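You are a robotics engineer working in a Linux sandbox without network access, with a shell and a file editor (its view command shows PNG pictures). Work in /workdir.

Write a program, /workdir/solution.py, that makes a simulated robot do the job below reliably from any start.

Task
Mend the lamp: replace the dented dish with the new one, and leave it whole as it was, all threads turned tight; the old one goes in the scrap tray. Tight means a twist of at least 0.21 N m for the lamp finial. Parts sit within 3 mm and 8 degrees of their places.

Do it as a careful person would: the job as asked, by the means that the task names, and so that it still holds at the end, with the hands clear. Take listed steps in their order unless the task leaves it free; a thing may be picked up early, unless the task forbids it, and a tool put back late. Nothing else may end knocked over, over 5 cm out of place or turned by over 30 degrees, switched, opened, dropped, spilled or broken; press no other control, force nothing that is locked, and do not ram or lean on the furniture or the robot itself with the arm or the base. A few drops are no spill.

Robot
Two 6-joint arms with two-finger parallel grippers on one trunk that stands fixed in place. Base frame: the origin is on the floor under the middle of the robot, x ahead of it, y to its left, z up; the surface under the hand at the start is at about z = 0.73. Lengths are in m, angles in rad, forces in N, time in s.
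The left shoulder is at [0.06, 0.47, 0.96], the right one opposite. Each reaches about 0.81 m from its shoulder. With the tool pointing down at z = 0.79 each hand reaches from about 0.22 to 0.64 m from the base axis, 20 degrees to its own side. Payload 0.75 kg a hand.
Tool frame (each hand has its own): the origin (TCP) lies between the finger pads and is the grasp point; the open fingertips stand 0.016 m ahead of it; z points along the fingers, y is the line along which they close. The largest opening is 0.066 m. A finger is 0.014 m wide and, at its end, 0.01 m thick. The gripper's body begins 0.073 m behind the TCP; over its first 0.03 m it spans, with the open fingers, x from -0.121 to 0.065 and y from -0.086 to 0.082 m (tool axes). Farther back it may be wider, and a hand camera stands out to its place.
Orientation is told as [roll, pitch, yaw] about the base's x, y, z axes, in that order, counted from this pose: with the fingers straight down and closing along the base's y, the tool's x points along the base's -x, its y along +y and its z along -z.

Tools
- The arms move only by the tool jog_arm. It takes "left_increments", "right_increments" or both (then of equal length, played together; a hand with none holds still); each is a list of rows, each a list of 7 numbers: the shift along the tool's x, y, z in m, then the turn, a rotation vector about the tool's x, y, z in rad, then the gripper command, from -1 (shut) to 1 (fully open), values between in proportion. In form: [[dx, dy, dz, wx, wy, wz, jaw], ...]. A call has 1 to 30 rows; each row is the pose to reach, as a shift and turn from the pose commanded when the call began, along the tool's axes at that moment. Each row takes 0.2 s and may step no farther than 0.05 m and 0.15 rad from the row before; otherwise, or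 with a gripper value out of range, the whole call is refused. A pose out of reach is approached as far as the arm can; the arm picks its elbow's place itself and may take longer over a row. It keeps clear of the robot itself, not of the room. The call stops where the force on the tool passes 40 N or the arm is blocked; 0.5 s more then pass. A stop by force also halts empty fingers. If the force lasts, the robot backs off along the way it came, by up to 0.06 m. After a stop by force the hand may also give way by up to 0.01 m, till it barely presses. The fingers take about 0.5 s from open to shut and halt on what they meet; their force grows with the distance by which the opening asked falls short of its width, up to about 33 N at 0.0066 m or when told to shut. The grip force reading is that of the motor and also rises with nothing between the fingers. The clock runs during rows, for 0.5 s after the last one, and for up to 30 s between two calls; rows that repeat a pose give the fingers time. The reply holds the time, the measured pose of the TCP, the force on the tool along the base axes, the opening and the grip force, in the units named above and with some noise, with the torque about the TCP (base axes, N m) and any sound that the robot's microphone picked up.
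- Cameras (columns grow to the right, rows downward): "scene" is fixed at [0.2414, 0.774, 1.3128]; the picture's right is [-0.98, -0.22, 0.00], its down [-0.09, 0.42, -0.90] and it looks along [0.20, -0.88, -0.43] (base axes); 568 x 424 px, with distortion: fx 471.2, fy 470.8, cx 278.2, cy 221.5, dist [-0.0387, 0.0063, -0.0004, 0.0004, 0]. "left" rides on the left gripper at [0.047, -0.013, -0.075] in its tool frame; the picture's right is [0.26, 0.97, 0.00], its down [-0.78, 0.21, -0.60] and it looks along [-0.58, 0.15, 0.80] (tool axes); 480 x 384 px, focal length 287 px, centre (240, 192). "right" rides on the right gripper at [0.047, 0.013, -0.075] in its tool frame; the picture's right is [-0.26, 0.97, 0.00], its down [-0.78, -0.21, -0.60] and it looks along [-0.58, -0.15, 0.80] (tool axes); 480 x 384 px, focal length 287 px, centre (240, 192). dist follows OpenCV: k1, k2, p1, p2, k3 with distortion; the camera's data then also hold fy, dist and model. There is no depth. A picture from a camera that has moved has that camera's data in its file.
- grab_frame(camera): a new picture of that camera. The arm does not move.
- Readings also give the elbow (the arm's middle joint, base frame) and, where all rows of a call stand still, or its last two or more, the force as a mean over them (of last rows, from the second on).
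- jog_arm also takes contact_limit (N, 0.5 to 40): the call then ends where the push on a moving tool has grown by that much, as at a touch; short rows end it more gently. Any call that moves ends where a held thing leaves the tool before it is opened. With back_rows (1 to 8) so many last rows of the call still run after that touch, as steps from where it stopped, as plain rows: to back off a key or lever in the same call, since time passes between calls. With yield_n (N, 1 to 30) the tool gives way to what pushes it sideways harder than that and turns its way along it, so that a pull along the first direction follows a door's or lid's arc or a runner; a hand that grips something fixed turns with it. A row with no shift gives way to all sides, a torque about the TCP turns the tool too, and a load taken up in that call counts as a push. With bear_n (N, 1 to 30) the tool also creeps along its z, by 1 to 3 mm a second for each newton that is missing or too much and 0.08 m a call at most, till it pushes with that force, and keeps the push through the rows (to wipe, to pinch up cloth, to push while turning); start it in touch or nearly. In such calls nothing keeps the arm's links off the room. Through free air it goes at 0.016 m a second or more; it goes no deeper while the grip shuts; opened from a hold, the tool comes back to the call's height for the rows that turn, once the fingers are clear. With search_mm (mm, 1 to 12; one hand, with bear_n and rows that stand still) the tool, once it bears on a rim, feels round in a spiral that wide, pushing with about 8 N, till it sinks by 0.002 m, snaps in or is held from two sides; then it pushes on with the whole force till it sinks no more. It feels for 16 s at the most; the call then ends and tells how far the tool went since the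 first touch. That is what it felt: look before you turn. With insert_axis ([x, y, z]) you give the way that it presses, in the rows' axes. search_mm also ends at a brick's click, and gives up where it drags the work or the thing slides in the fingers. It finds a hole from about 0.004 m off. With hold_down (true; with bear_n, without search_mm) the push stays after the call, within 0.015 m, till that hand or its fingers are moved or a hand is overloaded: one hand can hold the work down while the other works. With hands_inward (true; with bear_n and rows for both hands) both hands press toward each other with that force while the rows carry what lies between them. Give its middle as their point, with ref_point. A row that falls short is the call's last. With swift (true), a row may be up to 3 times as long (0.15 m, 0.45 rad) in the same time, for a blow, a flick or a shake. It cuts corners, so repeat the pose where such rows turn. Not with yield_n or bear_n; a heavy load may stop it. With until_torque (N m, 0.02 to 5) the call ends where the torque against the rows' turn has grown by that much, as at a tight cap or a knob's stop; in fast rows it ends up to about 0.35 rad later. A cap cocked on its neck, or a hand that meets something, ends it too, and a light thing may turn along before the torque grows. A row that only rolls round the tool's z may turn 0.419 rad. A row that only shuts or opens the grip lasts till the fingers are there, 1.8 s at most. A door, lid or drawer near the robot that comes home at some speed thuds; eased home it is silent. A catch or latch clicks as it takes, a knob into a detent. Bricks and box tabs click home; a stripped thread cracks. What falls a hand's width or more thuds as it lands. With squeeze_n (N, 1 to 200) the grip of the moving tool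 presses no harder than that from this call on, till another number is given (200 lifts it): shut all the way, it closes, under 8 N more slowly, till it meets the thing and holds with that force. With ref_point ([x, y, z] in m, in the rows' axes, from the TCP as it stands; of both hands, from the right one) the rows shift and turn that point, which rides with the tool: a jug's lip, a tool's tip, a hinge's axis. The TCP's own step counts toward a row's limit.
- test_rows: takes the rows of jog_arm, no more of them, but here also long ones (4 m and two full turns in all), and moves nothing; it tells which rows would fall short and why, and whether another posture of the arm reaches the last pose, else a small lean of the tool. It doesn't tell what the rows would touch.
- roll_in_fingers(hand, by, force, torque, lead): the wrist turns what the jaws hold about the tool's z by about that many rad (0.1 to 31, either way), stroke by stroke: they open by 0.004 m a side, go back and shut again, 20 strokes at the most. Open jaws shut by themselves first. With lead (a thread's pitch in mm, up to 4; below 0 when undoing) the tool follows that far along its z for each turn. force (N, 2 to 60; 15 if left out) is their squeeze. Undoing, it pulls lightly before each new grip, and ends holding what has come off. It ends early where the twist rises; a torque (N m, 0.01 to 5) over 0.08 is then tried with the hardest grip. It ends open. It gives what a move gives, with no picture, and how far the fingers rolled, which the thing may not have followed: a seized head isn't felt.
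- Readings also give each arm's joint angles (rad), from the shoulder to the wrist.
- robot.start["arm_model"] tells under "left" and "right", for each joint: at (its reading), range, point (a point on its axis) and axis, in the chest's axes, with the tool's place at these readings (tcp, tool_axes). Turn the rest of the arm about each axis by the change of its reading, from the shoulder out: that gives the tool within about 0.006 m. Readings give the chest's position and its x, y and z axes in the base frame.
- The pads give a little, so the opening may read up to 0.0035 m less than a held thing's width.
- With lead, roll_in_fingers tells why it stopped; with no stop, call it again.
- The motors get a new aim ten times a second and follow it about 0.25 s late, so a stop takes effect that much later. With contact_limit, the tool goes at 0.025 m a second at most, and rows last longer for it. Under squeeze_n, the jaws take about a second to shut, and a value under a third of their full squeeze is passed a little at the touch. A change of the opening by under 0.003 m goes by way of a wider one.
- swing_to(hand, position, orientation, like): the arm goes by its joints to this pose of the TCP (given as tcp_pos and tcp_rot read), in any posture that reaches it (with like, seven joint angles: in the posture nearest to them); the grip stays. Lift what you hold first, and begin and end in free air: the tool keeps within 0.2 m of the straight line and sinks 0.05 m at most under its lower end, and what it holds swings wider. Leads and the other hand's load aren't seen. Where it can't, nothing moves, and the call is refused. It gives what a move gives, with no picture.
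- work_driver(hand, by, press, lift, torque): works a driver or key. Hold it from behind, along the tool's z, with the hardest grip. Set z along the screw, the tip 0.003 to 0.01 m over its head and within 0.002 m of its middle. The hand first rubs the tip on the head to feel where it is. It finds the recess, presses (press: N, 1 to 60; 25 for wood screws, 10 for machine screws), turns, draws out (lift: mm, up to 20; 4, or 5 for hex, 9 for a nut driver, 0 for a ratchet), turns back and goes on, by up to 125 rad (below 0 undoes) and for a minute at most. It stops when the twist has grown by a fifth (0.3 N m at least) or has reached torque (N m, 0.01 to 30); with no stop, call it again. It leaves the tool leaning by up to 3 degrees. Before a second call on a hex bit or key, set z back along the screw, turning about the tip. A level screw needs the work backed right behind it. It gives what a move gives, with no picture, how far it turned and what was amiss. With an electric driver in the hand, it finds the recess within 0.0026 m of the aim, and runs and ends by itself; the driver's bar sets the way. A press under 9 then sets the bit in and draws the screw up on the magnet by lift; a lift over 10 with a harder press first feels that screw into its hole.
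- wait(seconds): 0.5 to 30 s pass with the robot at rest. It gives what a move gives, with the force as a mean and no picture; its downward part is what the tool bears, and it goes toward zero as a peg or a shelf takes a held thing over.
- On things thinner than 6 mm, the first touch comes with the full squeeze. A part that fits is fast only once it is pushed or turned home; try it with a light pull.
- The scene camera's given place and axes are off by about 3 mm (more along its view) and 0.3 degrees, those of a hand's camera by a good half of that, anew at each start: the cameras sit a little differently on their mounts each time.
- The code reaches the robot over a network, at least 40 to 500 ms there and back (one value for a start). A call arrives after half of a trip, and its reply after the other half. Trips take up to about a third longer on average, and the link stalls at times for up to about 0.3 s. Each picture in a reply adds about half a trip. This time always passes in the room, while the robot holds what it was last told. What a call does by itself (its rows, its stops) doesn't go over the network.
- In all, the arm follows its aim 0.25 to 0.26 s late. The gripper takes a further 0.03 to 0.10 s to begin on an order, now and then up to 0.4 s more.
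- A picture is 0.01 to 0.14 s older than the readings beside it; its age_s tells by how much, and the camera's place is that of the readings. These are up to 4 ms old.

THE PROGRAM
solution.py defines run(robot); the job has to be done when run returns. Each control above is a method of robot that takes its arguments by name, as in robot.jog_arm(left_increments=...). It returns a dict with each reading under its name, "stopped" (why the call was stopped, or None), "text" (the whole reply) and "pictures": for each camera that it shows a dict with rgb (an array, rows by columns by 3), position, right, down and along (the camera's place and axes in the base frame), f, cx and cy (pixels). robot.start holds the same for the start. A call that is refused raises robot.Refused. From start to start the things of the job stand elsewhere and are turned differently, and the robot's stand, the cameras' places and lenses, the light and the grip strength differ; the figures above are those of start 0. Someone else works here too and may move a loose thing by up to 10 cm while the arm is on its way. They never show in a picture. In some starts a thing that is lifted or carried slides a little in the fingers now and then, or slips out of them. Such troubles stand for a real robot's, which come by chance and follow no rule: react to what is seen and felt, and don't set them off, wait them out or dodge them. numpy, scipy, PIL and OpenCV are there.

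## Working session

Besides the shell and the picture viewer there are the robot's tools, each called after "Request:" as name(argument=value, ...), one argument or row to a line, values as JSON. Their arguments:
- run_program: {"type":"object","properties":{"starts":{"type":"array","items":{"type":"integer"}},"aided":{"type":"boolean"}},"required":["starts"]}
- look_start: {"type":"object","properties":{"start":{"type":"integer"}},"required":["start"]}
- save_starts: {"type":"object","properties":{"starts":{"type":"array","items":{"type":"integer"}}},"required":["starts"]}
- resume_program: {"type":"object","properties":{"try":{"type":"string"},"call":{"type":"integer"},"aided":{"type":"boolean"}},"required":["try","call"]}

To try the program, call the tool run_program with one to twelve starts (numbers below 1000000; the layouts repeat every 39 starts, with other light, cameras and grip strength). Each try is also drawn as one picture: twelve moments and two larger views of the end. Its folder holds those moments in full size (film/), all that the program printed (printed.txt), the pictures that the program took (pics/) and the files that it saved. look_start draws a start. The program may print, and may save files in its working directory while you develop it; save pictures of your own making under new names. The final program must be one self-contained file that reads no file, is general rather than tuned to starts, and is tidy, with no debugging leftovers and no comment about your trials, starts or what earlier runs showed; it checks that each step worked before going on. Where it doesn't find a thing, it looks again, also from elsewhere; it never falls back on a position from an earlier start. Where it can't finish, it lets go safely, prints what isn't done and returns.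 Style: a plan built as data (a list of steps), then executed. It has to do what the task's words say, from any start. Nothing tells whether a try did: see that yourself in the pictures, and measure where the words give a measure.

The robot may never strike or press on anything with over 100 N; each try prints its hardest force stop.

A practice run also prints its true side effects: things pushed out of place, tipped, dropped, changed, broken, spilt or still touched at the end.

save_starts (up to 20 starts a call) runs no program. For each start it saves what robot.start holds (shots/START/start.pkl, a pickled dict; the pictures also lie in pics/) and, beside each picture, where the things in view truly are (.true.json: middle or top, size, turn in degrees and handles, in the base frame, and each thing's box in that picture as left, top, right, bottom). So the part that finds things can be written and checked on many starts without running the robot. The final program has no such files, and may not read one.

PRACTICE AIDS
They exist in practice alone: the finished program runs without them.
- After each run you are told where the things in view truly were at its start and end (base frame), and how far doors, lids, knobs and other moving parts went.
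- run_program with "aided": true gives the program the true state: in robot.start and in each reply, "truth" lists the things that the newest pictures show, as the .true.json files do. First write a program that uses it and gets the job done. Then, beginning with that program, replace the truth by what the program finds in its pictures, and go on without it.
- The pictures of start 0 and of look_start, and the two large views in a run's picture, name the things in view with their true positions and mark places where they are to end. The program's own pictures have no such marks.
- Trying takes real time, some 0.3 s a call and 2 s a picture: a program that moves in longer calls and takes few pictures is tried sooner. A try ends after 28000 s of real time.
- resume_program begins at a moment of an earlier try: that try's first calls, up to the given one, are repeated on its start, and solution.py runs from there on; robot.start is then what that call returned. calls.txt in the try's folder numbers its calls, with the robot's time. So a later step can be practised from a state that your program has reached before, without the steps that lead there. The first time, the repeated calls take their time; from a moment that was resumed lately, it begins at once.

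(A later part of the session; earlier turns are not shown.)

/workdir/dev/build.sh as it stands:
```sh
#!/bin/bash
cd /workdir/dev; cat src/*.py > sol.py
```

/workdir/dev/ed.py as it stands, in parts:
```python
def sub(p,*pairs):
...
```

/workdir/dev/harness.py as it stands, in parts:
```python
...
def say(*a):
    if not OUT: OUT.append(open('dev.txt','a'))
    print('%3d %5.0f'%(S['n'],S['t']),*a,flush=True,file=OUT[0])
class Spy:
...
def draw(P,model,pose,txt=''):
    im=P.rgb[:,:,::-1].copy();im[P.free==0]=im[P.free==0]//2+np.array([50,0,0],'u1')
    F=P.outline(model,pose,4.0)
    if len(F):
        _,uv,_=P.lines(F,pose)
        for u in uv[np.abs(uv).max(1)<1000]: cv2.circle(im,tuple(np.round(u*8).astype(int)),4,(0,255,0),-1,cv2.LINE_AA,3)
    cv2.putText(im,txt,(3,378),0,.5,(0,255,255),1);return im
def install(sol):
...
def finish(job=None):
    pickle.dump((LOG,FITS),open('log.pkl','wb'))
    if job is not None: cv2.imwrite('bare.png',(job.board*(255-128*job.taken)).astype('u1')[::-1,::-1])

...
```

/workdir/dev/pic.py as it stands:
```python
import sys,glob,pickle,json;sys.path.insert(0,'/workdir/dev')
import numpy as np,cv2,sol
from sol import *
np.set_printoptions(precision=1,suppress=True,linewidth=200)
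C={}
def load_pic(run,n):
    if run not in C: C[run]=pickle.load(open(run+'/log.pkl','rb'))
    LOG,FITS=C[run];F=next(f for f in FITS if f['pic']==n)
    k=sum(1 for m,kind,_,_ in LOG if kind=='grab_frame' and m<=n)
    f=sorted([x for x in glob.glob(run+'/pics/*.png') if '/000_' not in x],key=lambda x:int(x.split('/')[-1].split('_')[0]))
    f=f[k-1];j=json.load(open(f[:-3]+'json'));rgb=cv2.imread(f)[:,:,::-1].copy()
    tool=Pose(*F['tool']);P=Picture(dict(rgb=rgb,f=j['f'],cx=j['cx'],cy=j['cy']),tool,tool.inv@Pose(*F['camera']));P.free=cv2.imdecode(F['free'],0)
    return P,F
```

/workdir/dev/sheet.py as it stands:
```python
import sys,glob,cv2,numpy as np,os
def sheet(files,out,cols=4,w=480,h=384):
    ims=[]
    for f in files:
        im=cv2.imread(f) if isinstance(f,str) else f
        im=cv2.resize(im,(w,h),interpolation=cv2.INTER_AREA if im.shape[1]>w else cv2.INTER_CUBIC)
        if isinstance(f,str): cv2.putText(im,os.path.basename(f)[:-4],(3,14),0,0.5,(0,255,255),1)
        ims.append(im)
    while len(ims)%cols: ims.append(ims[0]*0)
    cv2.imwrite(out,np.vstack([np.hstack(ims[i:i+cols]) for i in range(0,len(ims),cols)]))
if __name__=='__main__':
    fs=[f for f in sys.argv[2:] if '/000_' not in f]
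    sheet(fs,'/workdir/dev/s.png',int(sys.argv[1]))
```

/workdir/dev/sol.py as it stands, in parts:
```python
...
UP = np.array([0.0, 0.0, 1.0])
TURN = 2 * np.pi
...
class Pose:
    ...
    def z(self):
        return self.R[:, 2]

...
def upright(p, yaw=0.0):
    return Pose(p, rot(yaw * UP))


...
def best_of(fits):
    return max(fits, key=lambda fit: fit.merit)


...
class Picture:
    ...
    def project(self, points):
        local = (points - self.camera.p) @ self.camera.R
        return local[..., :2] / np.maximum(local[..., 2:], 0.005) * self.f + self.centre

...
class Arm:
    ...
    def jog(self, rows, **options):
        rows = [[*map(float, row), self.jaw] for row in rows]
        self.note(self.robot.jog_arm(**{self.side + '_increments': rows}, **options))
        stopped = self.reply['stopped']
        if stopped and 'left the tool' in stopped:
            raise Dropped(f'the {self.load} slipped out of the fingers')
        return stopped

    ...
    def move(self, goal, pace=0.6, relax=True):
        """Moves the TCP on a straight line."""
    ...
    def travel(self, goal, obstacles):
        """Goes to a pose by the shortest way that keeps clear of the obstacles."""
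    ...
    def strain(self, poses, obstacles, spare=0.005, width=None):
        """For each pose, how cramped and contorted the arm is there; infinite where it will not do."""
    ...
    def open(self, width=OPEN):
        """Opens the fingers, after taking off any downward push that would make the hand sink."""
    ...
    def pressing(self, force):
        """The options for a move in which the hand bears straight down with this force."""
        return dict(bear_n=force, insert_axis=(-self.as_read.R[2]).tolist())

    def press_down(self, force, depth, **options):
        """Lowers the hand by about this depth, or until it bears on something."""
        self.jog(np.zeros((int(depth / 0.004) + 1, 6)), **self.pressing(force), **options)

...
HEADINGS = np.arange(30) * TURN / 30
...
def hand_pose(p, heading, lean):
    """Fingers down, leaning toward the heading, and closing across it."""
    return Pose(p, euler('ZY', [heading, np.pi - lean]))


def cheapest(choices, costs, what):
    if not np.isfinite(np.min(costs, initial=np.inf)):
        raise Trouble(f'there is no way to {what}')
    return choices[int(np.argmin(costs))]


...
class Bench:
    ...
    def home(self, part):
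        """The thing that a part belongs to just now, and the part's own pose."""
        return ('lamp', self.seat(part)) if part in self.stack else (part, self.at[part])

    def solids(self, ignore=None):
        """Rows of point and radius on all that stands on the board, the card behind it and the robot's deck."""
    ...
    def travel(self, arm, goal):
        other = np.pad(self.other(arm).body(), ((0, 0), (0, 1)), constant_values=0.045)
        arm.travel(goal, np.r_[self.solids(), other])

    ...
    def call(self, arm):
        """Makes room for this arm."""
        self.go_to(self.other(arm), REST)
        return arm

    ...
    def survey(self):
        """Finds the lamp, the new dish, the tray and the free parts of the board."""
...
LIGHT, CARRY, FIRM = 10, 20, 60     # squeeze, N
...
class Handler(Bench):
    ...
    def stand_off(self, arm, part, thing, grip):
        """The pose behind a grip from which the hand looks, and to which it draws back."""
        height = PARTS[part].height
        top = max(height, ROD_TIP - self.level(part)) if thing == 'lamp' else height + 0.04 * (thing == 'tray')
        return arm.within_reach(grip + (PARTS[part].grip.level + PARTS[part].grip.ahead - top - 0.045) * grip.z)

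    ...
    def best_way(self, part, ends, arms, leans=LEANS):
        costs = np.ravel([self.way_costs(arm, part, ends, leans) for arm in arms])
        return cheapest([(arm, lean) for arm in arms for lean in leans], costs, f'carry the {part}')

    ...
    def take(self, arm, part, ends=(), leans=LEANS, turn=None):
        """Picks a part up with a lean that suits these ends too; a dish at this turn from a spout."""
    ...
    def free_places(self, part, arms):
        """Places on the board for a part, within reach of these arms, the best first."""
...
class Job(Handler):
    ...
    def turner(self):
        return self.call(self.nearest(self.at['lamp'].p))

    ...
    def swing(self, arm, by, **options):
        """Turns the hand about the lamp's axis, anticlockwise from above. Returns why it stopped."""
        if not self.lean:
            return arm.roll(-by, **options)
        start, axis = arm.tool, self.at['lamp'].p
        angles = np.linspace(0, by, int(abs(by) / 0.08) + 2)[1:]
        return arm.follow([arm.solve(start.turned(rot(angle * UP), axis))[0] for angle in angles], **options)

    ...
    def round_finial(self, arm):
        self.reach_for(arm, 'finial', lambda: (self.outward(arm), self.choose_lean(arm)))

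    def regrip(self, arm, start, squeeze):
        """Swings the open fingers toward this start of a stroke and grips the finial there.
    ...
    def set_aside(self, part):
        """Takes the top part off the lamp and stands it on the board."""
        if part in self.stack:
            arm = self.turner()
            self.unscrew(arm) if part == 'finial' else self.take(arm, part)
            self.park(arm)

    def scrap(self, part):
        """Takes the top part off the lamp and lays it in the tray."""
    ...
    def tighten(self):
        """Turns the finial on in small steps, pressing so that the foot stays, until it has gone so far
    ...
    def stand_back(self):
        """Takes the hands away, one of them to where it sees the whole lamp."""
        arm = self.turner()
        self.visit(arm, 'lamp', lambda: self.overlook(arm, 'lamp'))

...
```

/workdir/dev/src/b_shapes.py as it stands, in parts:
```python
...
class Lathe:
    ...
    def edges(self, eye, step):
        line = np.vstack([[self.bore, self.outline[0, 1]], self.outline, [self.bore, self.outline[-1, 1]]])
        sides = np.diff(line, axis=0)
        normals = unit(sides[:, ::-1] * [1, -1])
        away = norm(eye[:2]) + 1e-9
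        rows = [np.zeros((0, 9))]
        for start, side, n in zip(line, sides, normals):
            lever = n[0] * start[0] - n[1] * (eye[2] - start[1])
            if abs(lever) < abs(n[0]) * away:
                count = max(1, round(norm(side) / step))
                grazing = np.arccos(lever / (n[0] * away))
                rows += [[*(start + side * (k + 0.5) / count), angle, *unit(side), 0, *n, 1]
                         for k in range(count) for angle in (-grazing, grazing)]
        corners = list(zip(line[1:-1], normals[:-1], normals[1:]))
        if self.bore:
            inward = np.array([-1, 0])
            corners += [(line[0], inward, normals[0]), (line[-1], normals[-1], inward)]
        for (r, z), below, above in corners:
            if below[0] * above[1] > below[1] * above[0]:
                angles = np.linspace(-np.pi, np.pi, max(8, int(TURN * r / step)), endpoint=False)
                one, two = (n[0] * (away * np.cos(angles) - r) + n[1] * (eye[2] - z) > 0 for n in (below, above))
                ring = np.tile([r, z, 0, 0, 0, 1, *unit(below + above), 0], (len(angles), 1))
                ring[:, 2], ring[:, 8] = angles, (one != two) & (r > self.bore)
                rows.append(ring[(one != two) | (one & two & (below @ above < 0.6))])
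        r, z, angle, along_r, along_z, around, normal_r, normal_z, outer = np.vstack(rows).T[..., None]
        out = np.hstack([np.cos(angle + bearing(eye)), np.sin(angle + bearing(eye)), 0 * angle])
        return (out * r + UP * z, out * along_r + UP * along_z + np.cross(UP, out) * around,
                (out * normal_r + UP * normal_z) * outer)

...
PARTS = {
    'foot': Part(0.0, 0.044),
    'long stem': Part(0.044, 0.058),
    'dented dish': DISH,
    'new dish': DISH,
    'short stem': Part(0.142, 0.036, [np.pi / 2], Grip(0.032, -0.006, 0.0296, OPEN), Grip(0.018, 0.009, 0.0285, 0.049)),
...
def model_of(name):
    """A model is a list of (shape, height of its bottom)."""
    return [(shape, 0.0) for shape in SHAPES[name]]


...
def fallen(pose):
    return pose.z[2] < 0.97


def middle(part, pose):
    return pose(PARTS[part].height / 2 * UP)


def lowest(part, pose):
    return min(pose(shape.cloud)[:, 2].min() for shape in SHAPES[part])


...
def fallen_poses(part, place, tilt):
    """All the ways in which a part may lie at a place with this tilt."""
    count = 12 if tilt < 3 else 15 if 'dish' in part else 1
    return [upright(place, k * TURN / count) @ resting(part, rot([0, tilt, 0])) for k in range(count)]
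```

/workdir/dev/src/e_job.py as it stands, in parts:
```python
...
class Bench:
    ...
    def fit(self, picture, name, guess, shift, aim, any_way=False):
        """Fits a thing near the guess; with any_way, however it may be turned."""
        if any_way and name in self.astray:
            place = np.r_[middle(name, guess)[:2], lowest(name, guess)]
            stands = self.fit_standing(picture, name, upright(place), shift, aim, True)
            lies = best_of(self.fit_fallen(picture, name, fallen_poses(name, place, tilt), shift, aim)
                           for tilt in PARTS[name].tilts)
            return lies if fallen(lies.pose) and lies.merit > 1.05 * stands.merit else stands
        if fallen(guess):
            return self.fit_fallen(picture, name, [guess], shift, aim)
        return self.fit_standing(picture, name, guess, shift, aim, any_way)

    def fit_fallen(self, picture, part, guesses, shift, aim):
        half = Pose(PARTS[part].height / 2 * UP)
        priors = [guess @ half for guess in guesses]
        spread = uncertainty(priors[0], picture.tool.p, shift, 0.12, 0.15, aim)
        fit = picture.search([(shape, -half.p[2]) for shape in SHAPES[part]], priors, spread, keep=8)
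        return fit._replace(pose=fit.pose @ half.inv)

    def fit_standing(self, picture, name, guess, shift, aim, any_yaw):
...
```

View /workdir/dev/s.png

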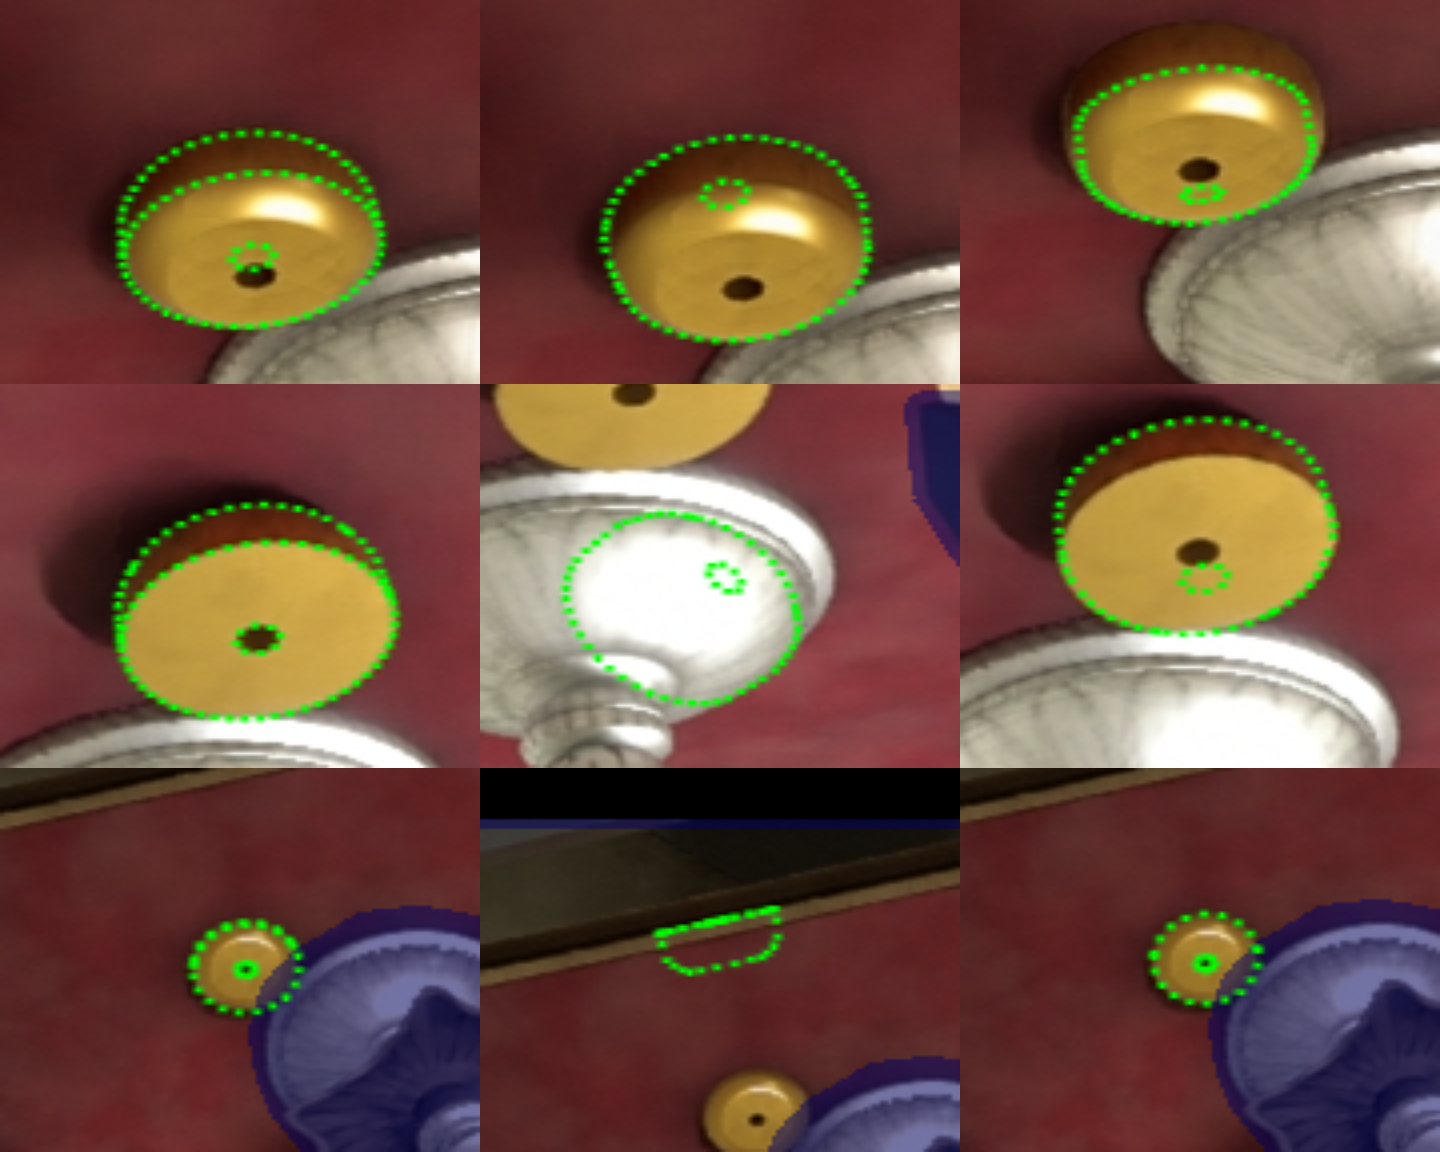

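```bash
cd /workdir/dev; cat > /tmp/e1.py <<'EOF'
from ed import sub
sub('b_shapes.py',("""                angles = np.linspace(-np.pi, np.pi, max(8, int(TURN * r / step)), endpoint=False)
""","""                count = TURN * r / step * (3 if r == self.bore else 1)      # a bore is small but telling
                angles = np.linspace(-np.pi, np.pi, max(8, int(count)), endpoint=False)
"""))
sub('e_job.py',(("        if any_way and name in self.astray:","        if fallen(guess):"),"""        if any_way and name in self.astray:
            rough = self.fit_astray(picture, name, guess, lowest(name, guess), shift, aim)
            return best_of([rough, self.fit_astray(picture, name, rough.pose, lowest(name, guess), 0.003, 0.012)])
"""),
("    def fit_fallen(self","""    def fit_astray(self, picture, part, guess, ground, shift, aim):
        place = np.r_[middle(part, guess)[:2], ground]
        stands = self.fit_standing(picture, part, upright(place), shift, aim, True)
        lies = best_of(self.fit_fallen(picture, part, fallen_poses(part, place, tilt), shift, aim)
                       for tilt in PARTS[part].tilts)
        return lies if fallen(lies.pose) and lies.merit > 1.05 * stands.merit else stands

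    def fit_fallen(self"""))
EOF
PYTHONPATH=. python /tmp/e1.py; bash build.sh; cd ..; cat > /tmp/t3.py <<'EOF'
import sys;sys.path.insert(0,'/workdir/dev')
from pic import *
import harness as H
from sheet import sheet
ims=[]
for run,n in [('runs/032_start3',128),('runs/032_start0',147),('runs/032_start3',126)]:
    P,F=load_pic(run,n);job=Job.__new__(Job);t=F['truth']['lotus collar'];print(t['centre'],t['tilt']);job.astray={'collar'}
    place=np.r_[F['priors'][0][0][:2],.745];sh=[.02,.02,.006]
    rough=job.fit_astray(P,'collar',upright(place),.745,sh,.035)
    place=np.r_[middle('collar',rough.pose)[:2],.745];sh=.003
    fits=[rough,job.fit_standing(P,'collar',upright(place),sh,.012,True)]+[job.fit_fallen(P,'collar',fallen_poses('collar',place,tl),sh,.012) for tl in PARTS['collar'].tilts]
    for f in fits:
        print('  s%.2f n%d r%.2f m%.1f tilt %.0f'%(f.score,f.count,f.on_red,f.merit,np.degrees(np.arccos(f.pose.z[2]))),(middle('collar',f.pose)-t['centre'])*1000)
        uv=P.project(f.pose.p).astype(int);im=H.draw(P,model_of('collar'),f.pose);im=np.pad(im,((60,60),(60,60),(0,0)))[uv[1]:uv[1]+120,uv[0]:uv[0]+120];ims.append(cv2.resize(im,None,fx=2,fy=2))
sheet(ims,'dev/s.png',4)
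EOF
python /tmp/t3.py
```

```text
[0.307, -0.16, 0.754] 180
  s0.52 n104 r0.51 m58.4 tilt 95 [-6.3 10.7 -1.9]
  s0.39 n142 r0.43 m47.2 tilt 0 [-3.3 11.9 -3.2]
  s0.29 n157 r0.18 m19.7 tilt 103 [-8.1  9.7 11.3]
  s0.77 n104 r0.51 m83.9 tilt 178 [-2.2 12.   2.1]
[0.366, -0.206, 0.754] 0
  s0.86 n146 r0.59 m127.0 tilt 1 [-7.   0.6 -2.5]
  s0.84 n147 r0.58 m125.9 tilt 0 [-6.9  0.4 -2.2]
  s0.52 n112 r0.47 m60.0 tilt 91 [-8.1 -7.2  3.9]
  s0.46 n103 r0.20 m33.0 tilt 166 [-7.   1.2  0.6]
[0.307, -0.16, 0.754] 180
  s0.70 n45 r0.57 m30.3 tilt 0 [ 7.   2.5 -2.2]
  s0.68 n45 r0.56 m29.4 tilt 0 [ 6.7  2.6 -0.7]
  s0.43 n40 r0.48 m15.1 tilt 87 [11.5  0.8 13.4]
  s0.75 n33 r0.64 m27.2 tilt 177 [ 7.   2.6 -0.5]
```

View /workdir/dev/s.png

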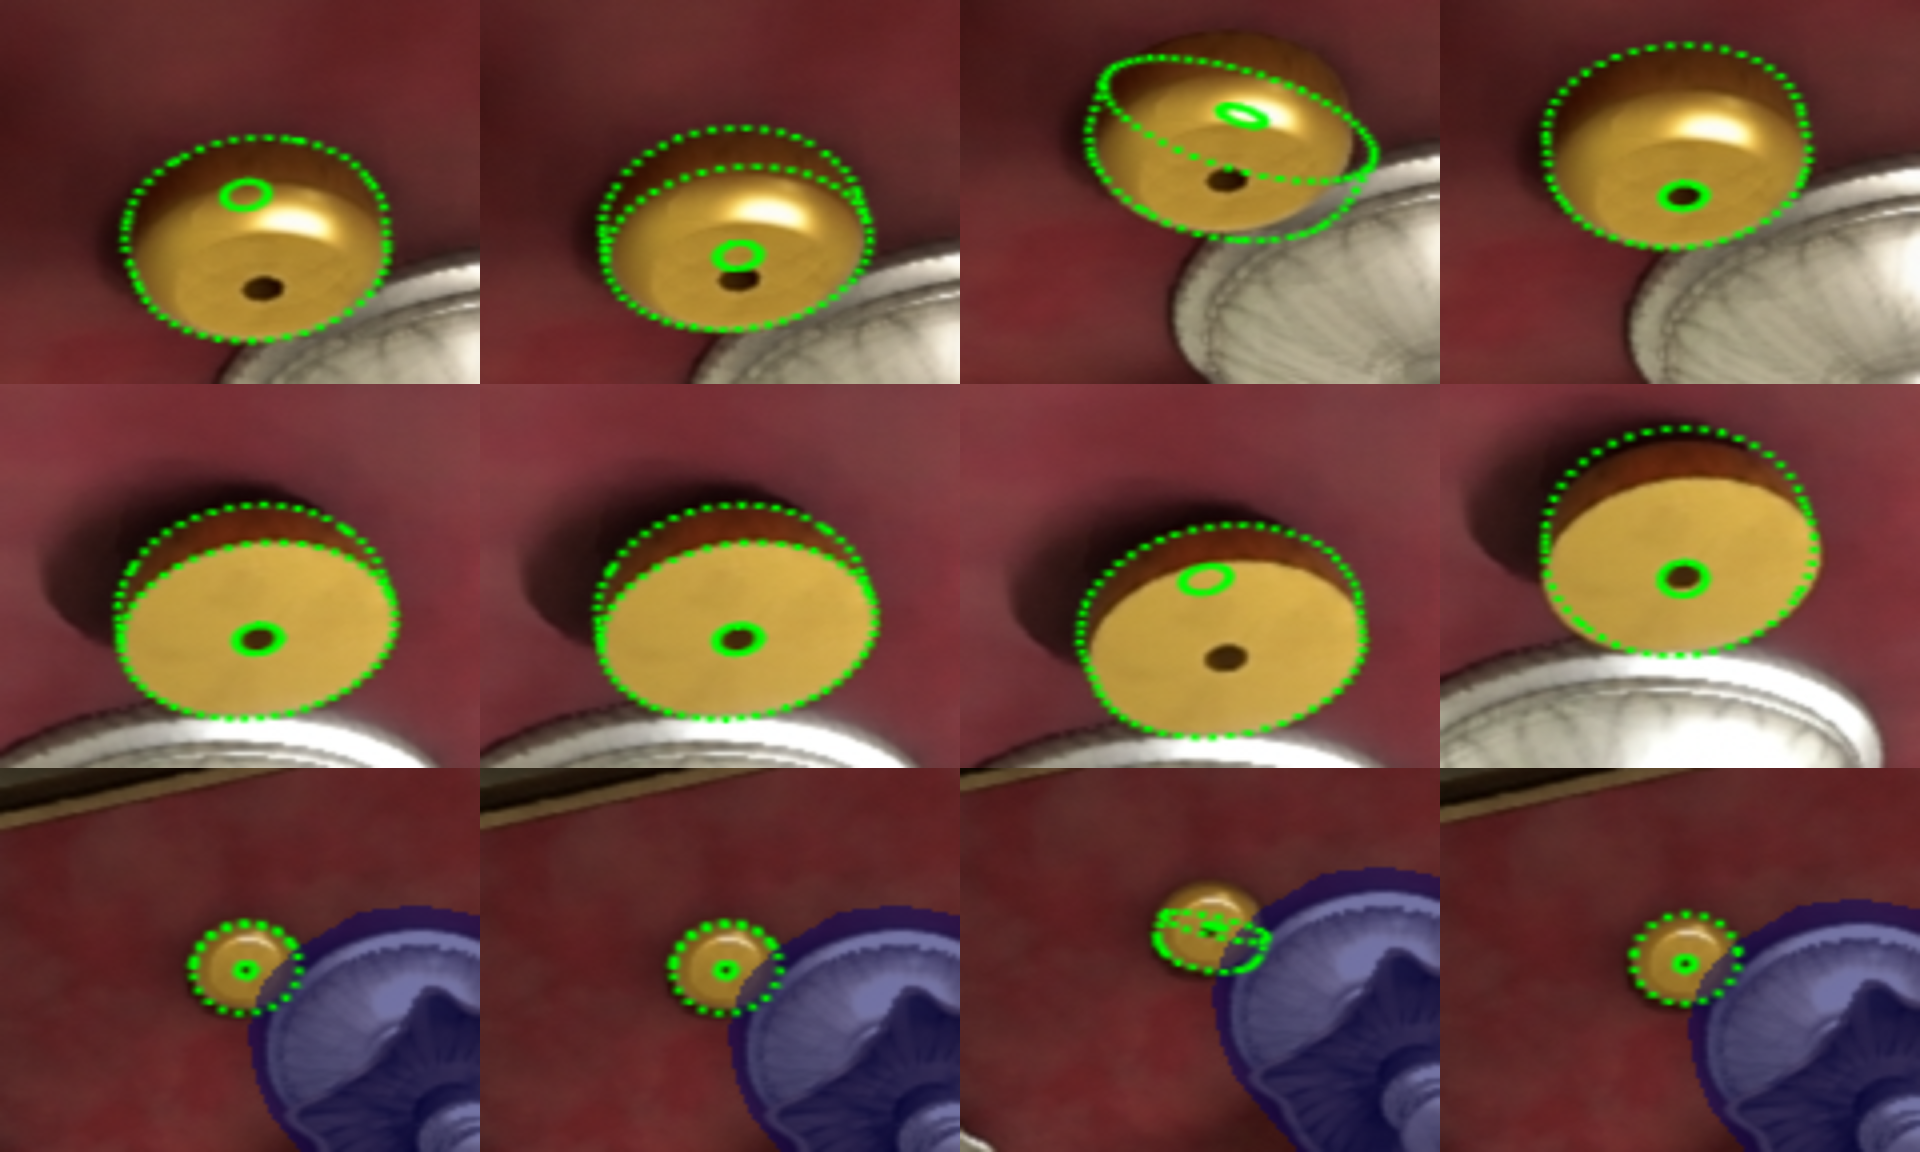

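```bash
cd /workdir; cat > dev/exp5.py <<'EOF'
import sys,os,traceback; sys.path.insert(0,'/workdir/dev')
import harness as H, sol
from sol import *
N={'new dish':'dish','collar':'lotus collar','finial':'lamp finial'}
def traced(name):
    f=getattr(sol.Job,name)
    def g(s,*a,**k):
        H.say('>>',name,*[getattr(x,'side',x) for x in a if isinstance(x,(str,sol.Arm))]);return f(s,*a,**k)
    setattr(sol.Job,name,g)
def run(robot):
    n=int(os.getcwd().split('start')[-1])
    H.install(sol); robot=H.Spy(robot); job=H.S['job']=Job(robot);rng=np.random.default_rng(n)
    for name in 'recover review_top find inspect stand_up pick park set_down onto_rod onto_thread check_top'.split(): traced(name)
    P=lambda *a:(H.say('PRINT',*a),print(H.S['n'],*a));sol.print=P
    gone=set();miss=job.missing;job.missing=lambda:[p for p in miss() if p not in gone]
    def state(part):
        t=H.T[N.get(part,part)];return '%s tilt %s (call %d)'%(t['centre'],t['tilt'],t['n'])
    def recover(part):
        first=True
        for k in range(4):
            H.finish(job)
            try: job.recover();P('RECOVERED',part,state(part),'in stack' if part in job.stack else '');return True
            except Trouble as e: P('recover failed:',e,state(part))
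        gone.add(part);job.astray.discard(part);P('GAVE UP',part)
    def tumble(part):
        arm=job.call(job.best_way(part,[job.home(part)],job.arms,[.7,.8])[0]);job.take(arm,part,leans=[.7,.8])
        place=next(job.free_places('new dish',[arm]))[1]
        poses=[hand_pose(place+(.075+.04*rng.random()+.03*('dish' in part))*UP,h,-.45) for h in HEADINGS]
        job.travel(arm,cheapest(poses,arm.strain(poses,job.solids()),'tumble'));arm.load=None;arm.open();arm.jog(np.zeros((5,6)))
    try:
        job.survey()
        if n%39 in (28,16,22,11,31):
            for rep,least in enumerate((0,.4)):
                arm=job.turner();cl=Job.choose_lean
                job.choose_lean=lambda arm,l=0.0,spare=.022:cl(job,arm,max(l,least),spare)
                job.round_finial(arm);job.regrip(arm,-np.pi,FIRM);arm.press_down(8,.01);job.swing(arm,1.4,**arm.pressing(8));arm.open()
                arm.move(job.stand_off(arm,'finial','lamp',arm.tool))
                H.say('===== tighten the finial');job.tighten()
            job.stand_back()
        else:
            for part in ['finial','collar','short stem','dented dish']:
                try:
                    if part=='dented dish': tumble(part)
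                    else:
                        H.S['slip']=rng.uniform(.1,.22);job.set_aside(part)
                except Trouble as e: P(part,e)
                H.S['slip']=None
                if not recover(part): continue
                if part=='dented dish': job.scrap(part);P('SCRAPPED',state(part));break
                job.set_aside(part)
                try: tumble(part)
                except Trouble as e: P('tumble',e)
                recover(part)
    except Exception: traceback.print_exc(file=sys.stdout)
    H.finish(job)
EOF
cp dev/exp5.py solution.py
```

```text
(no output)
```

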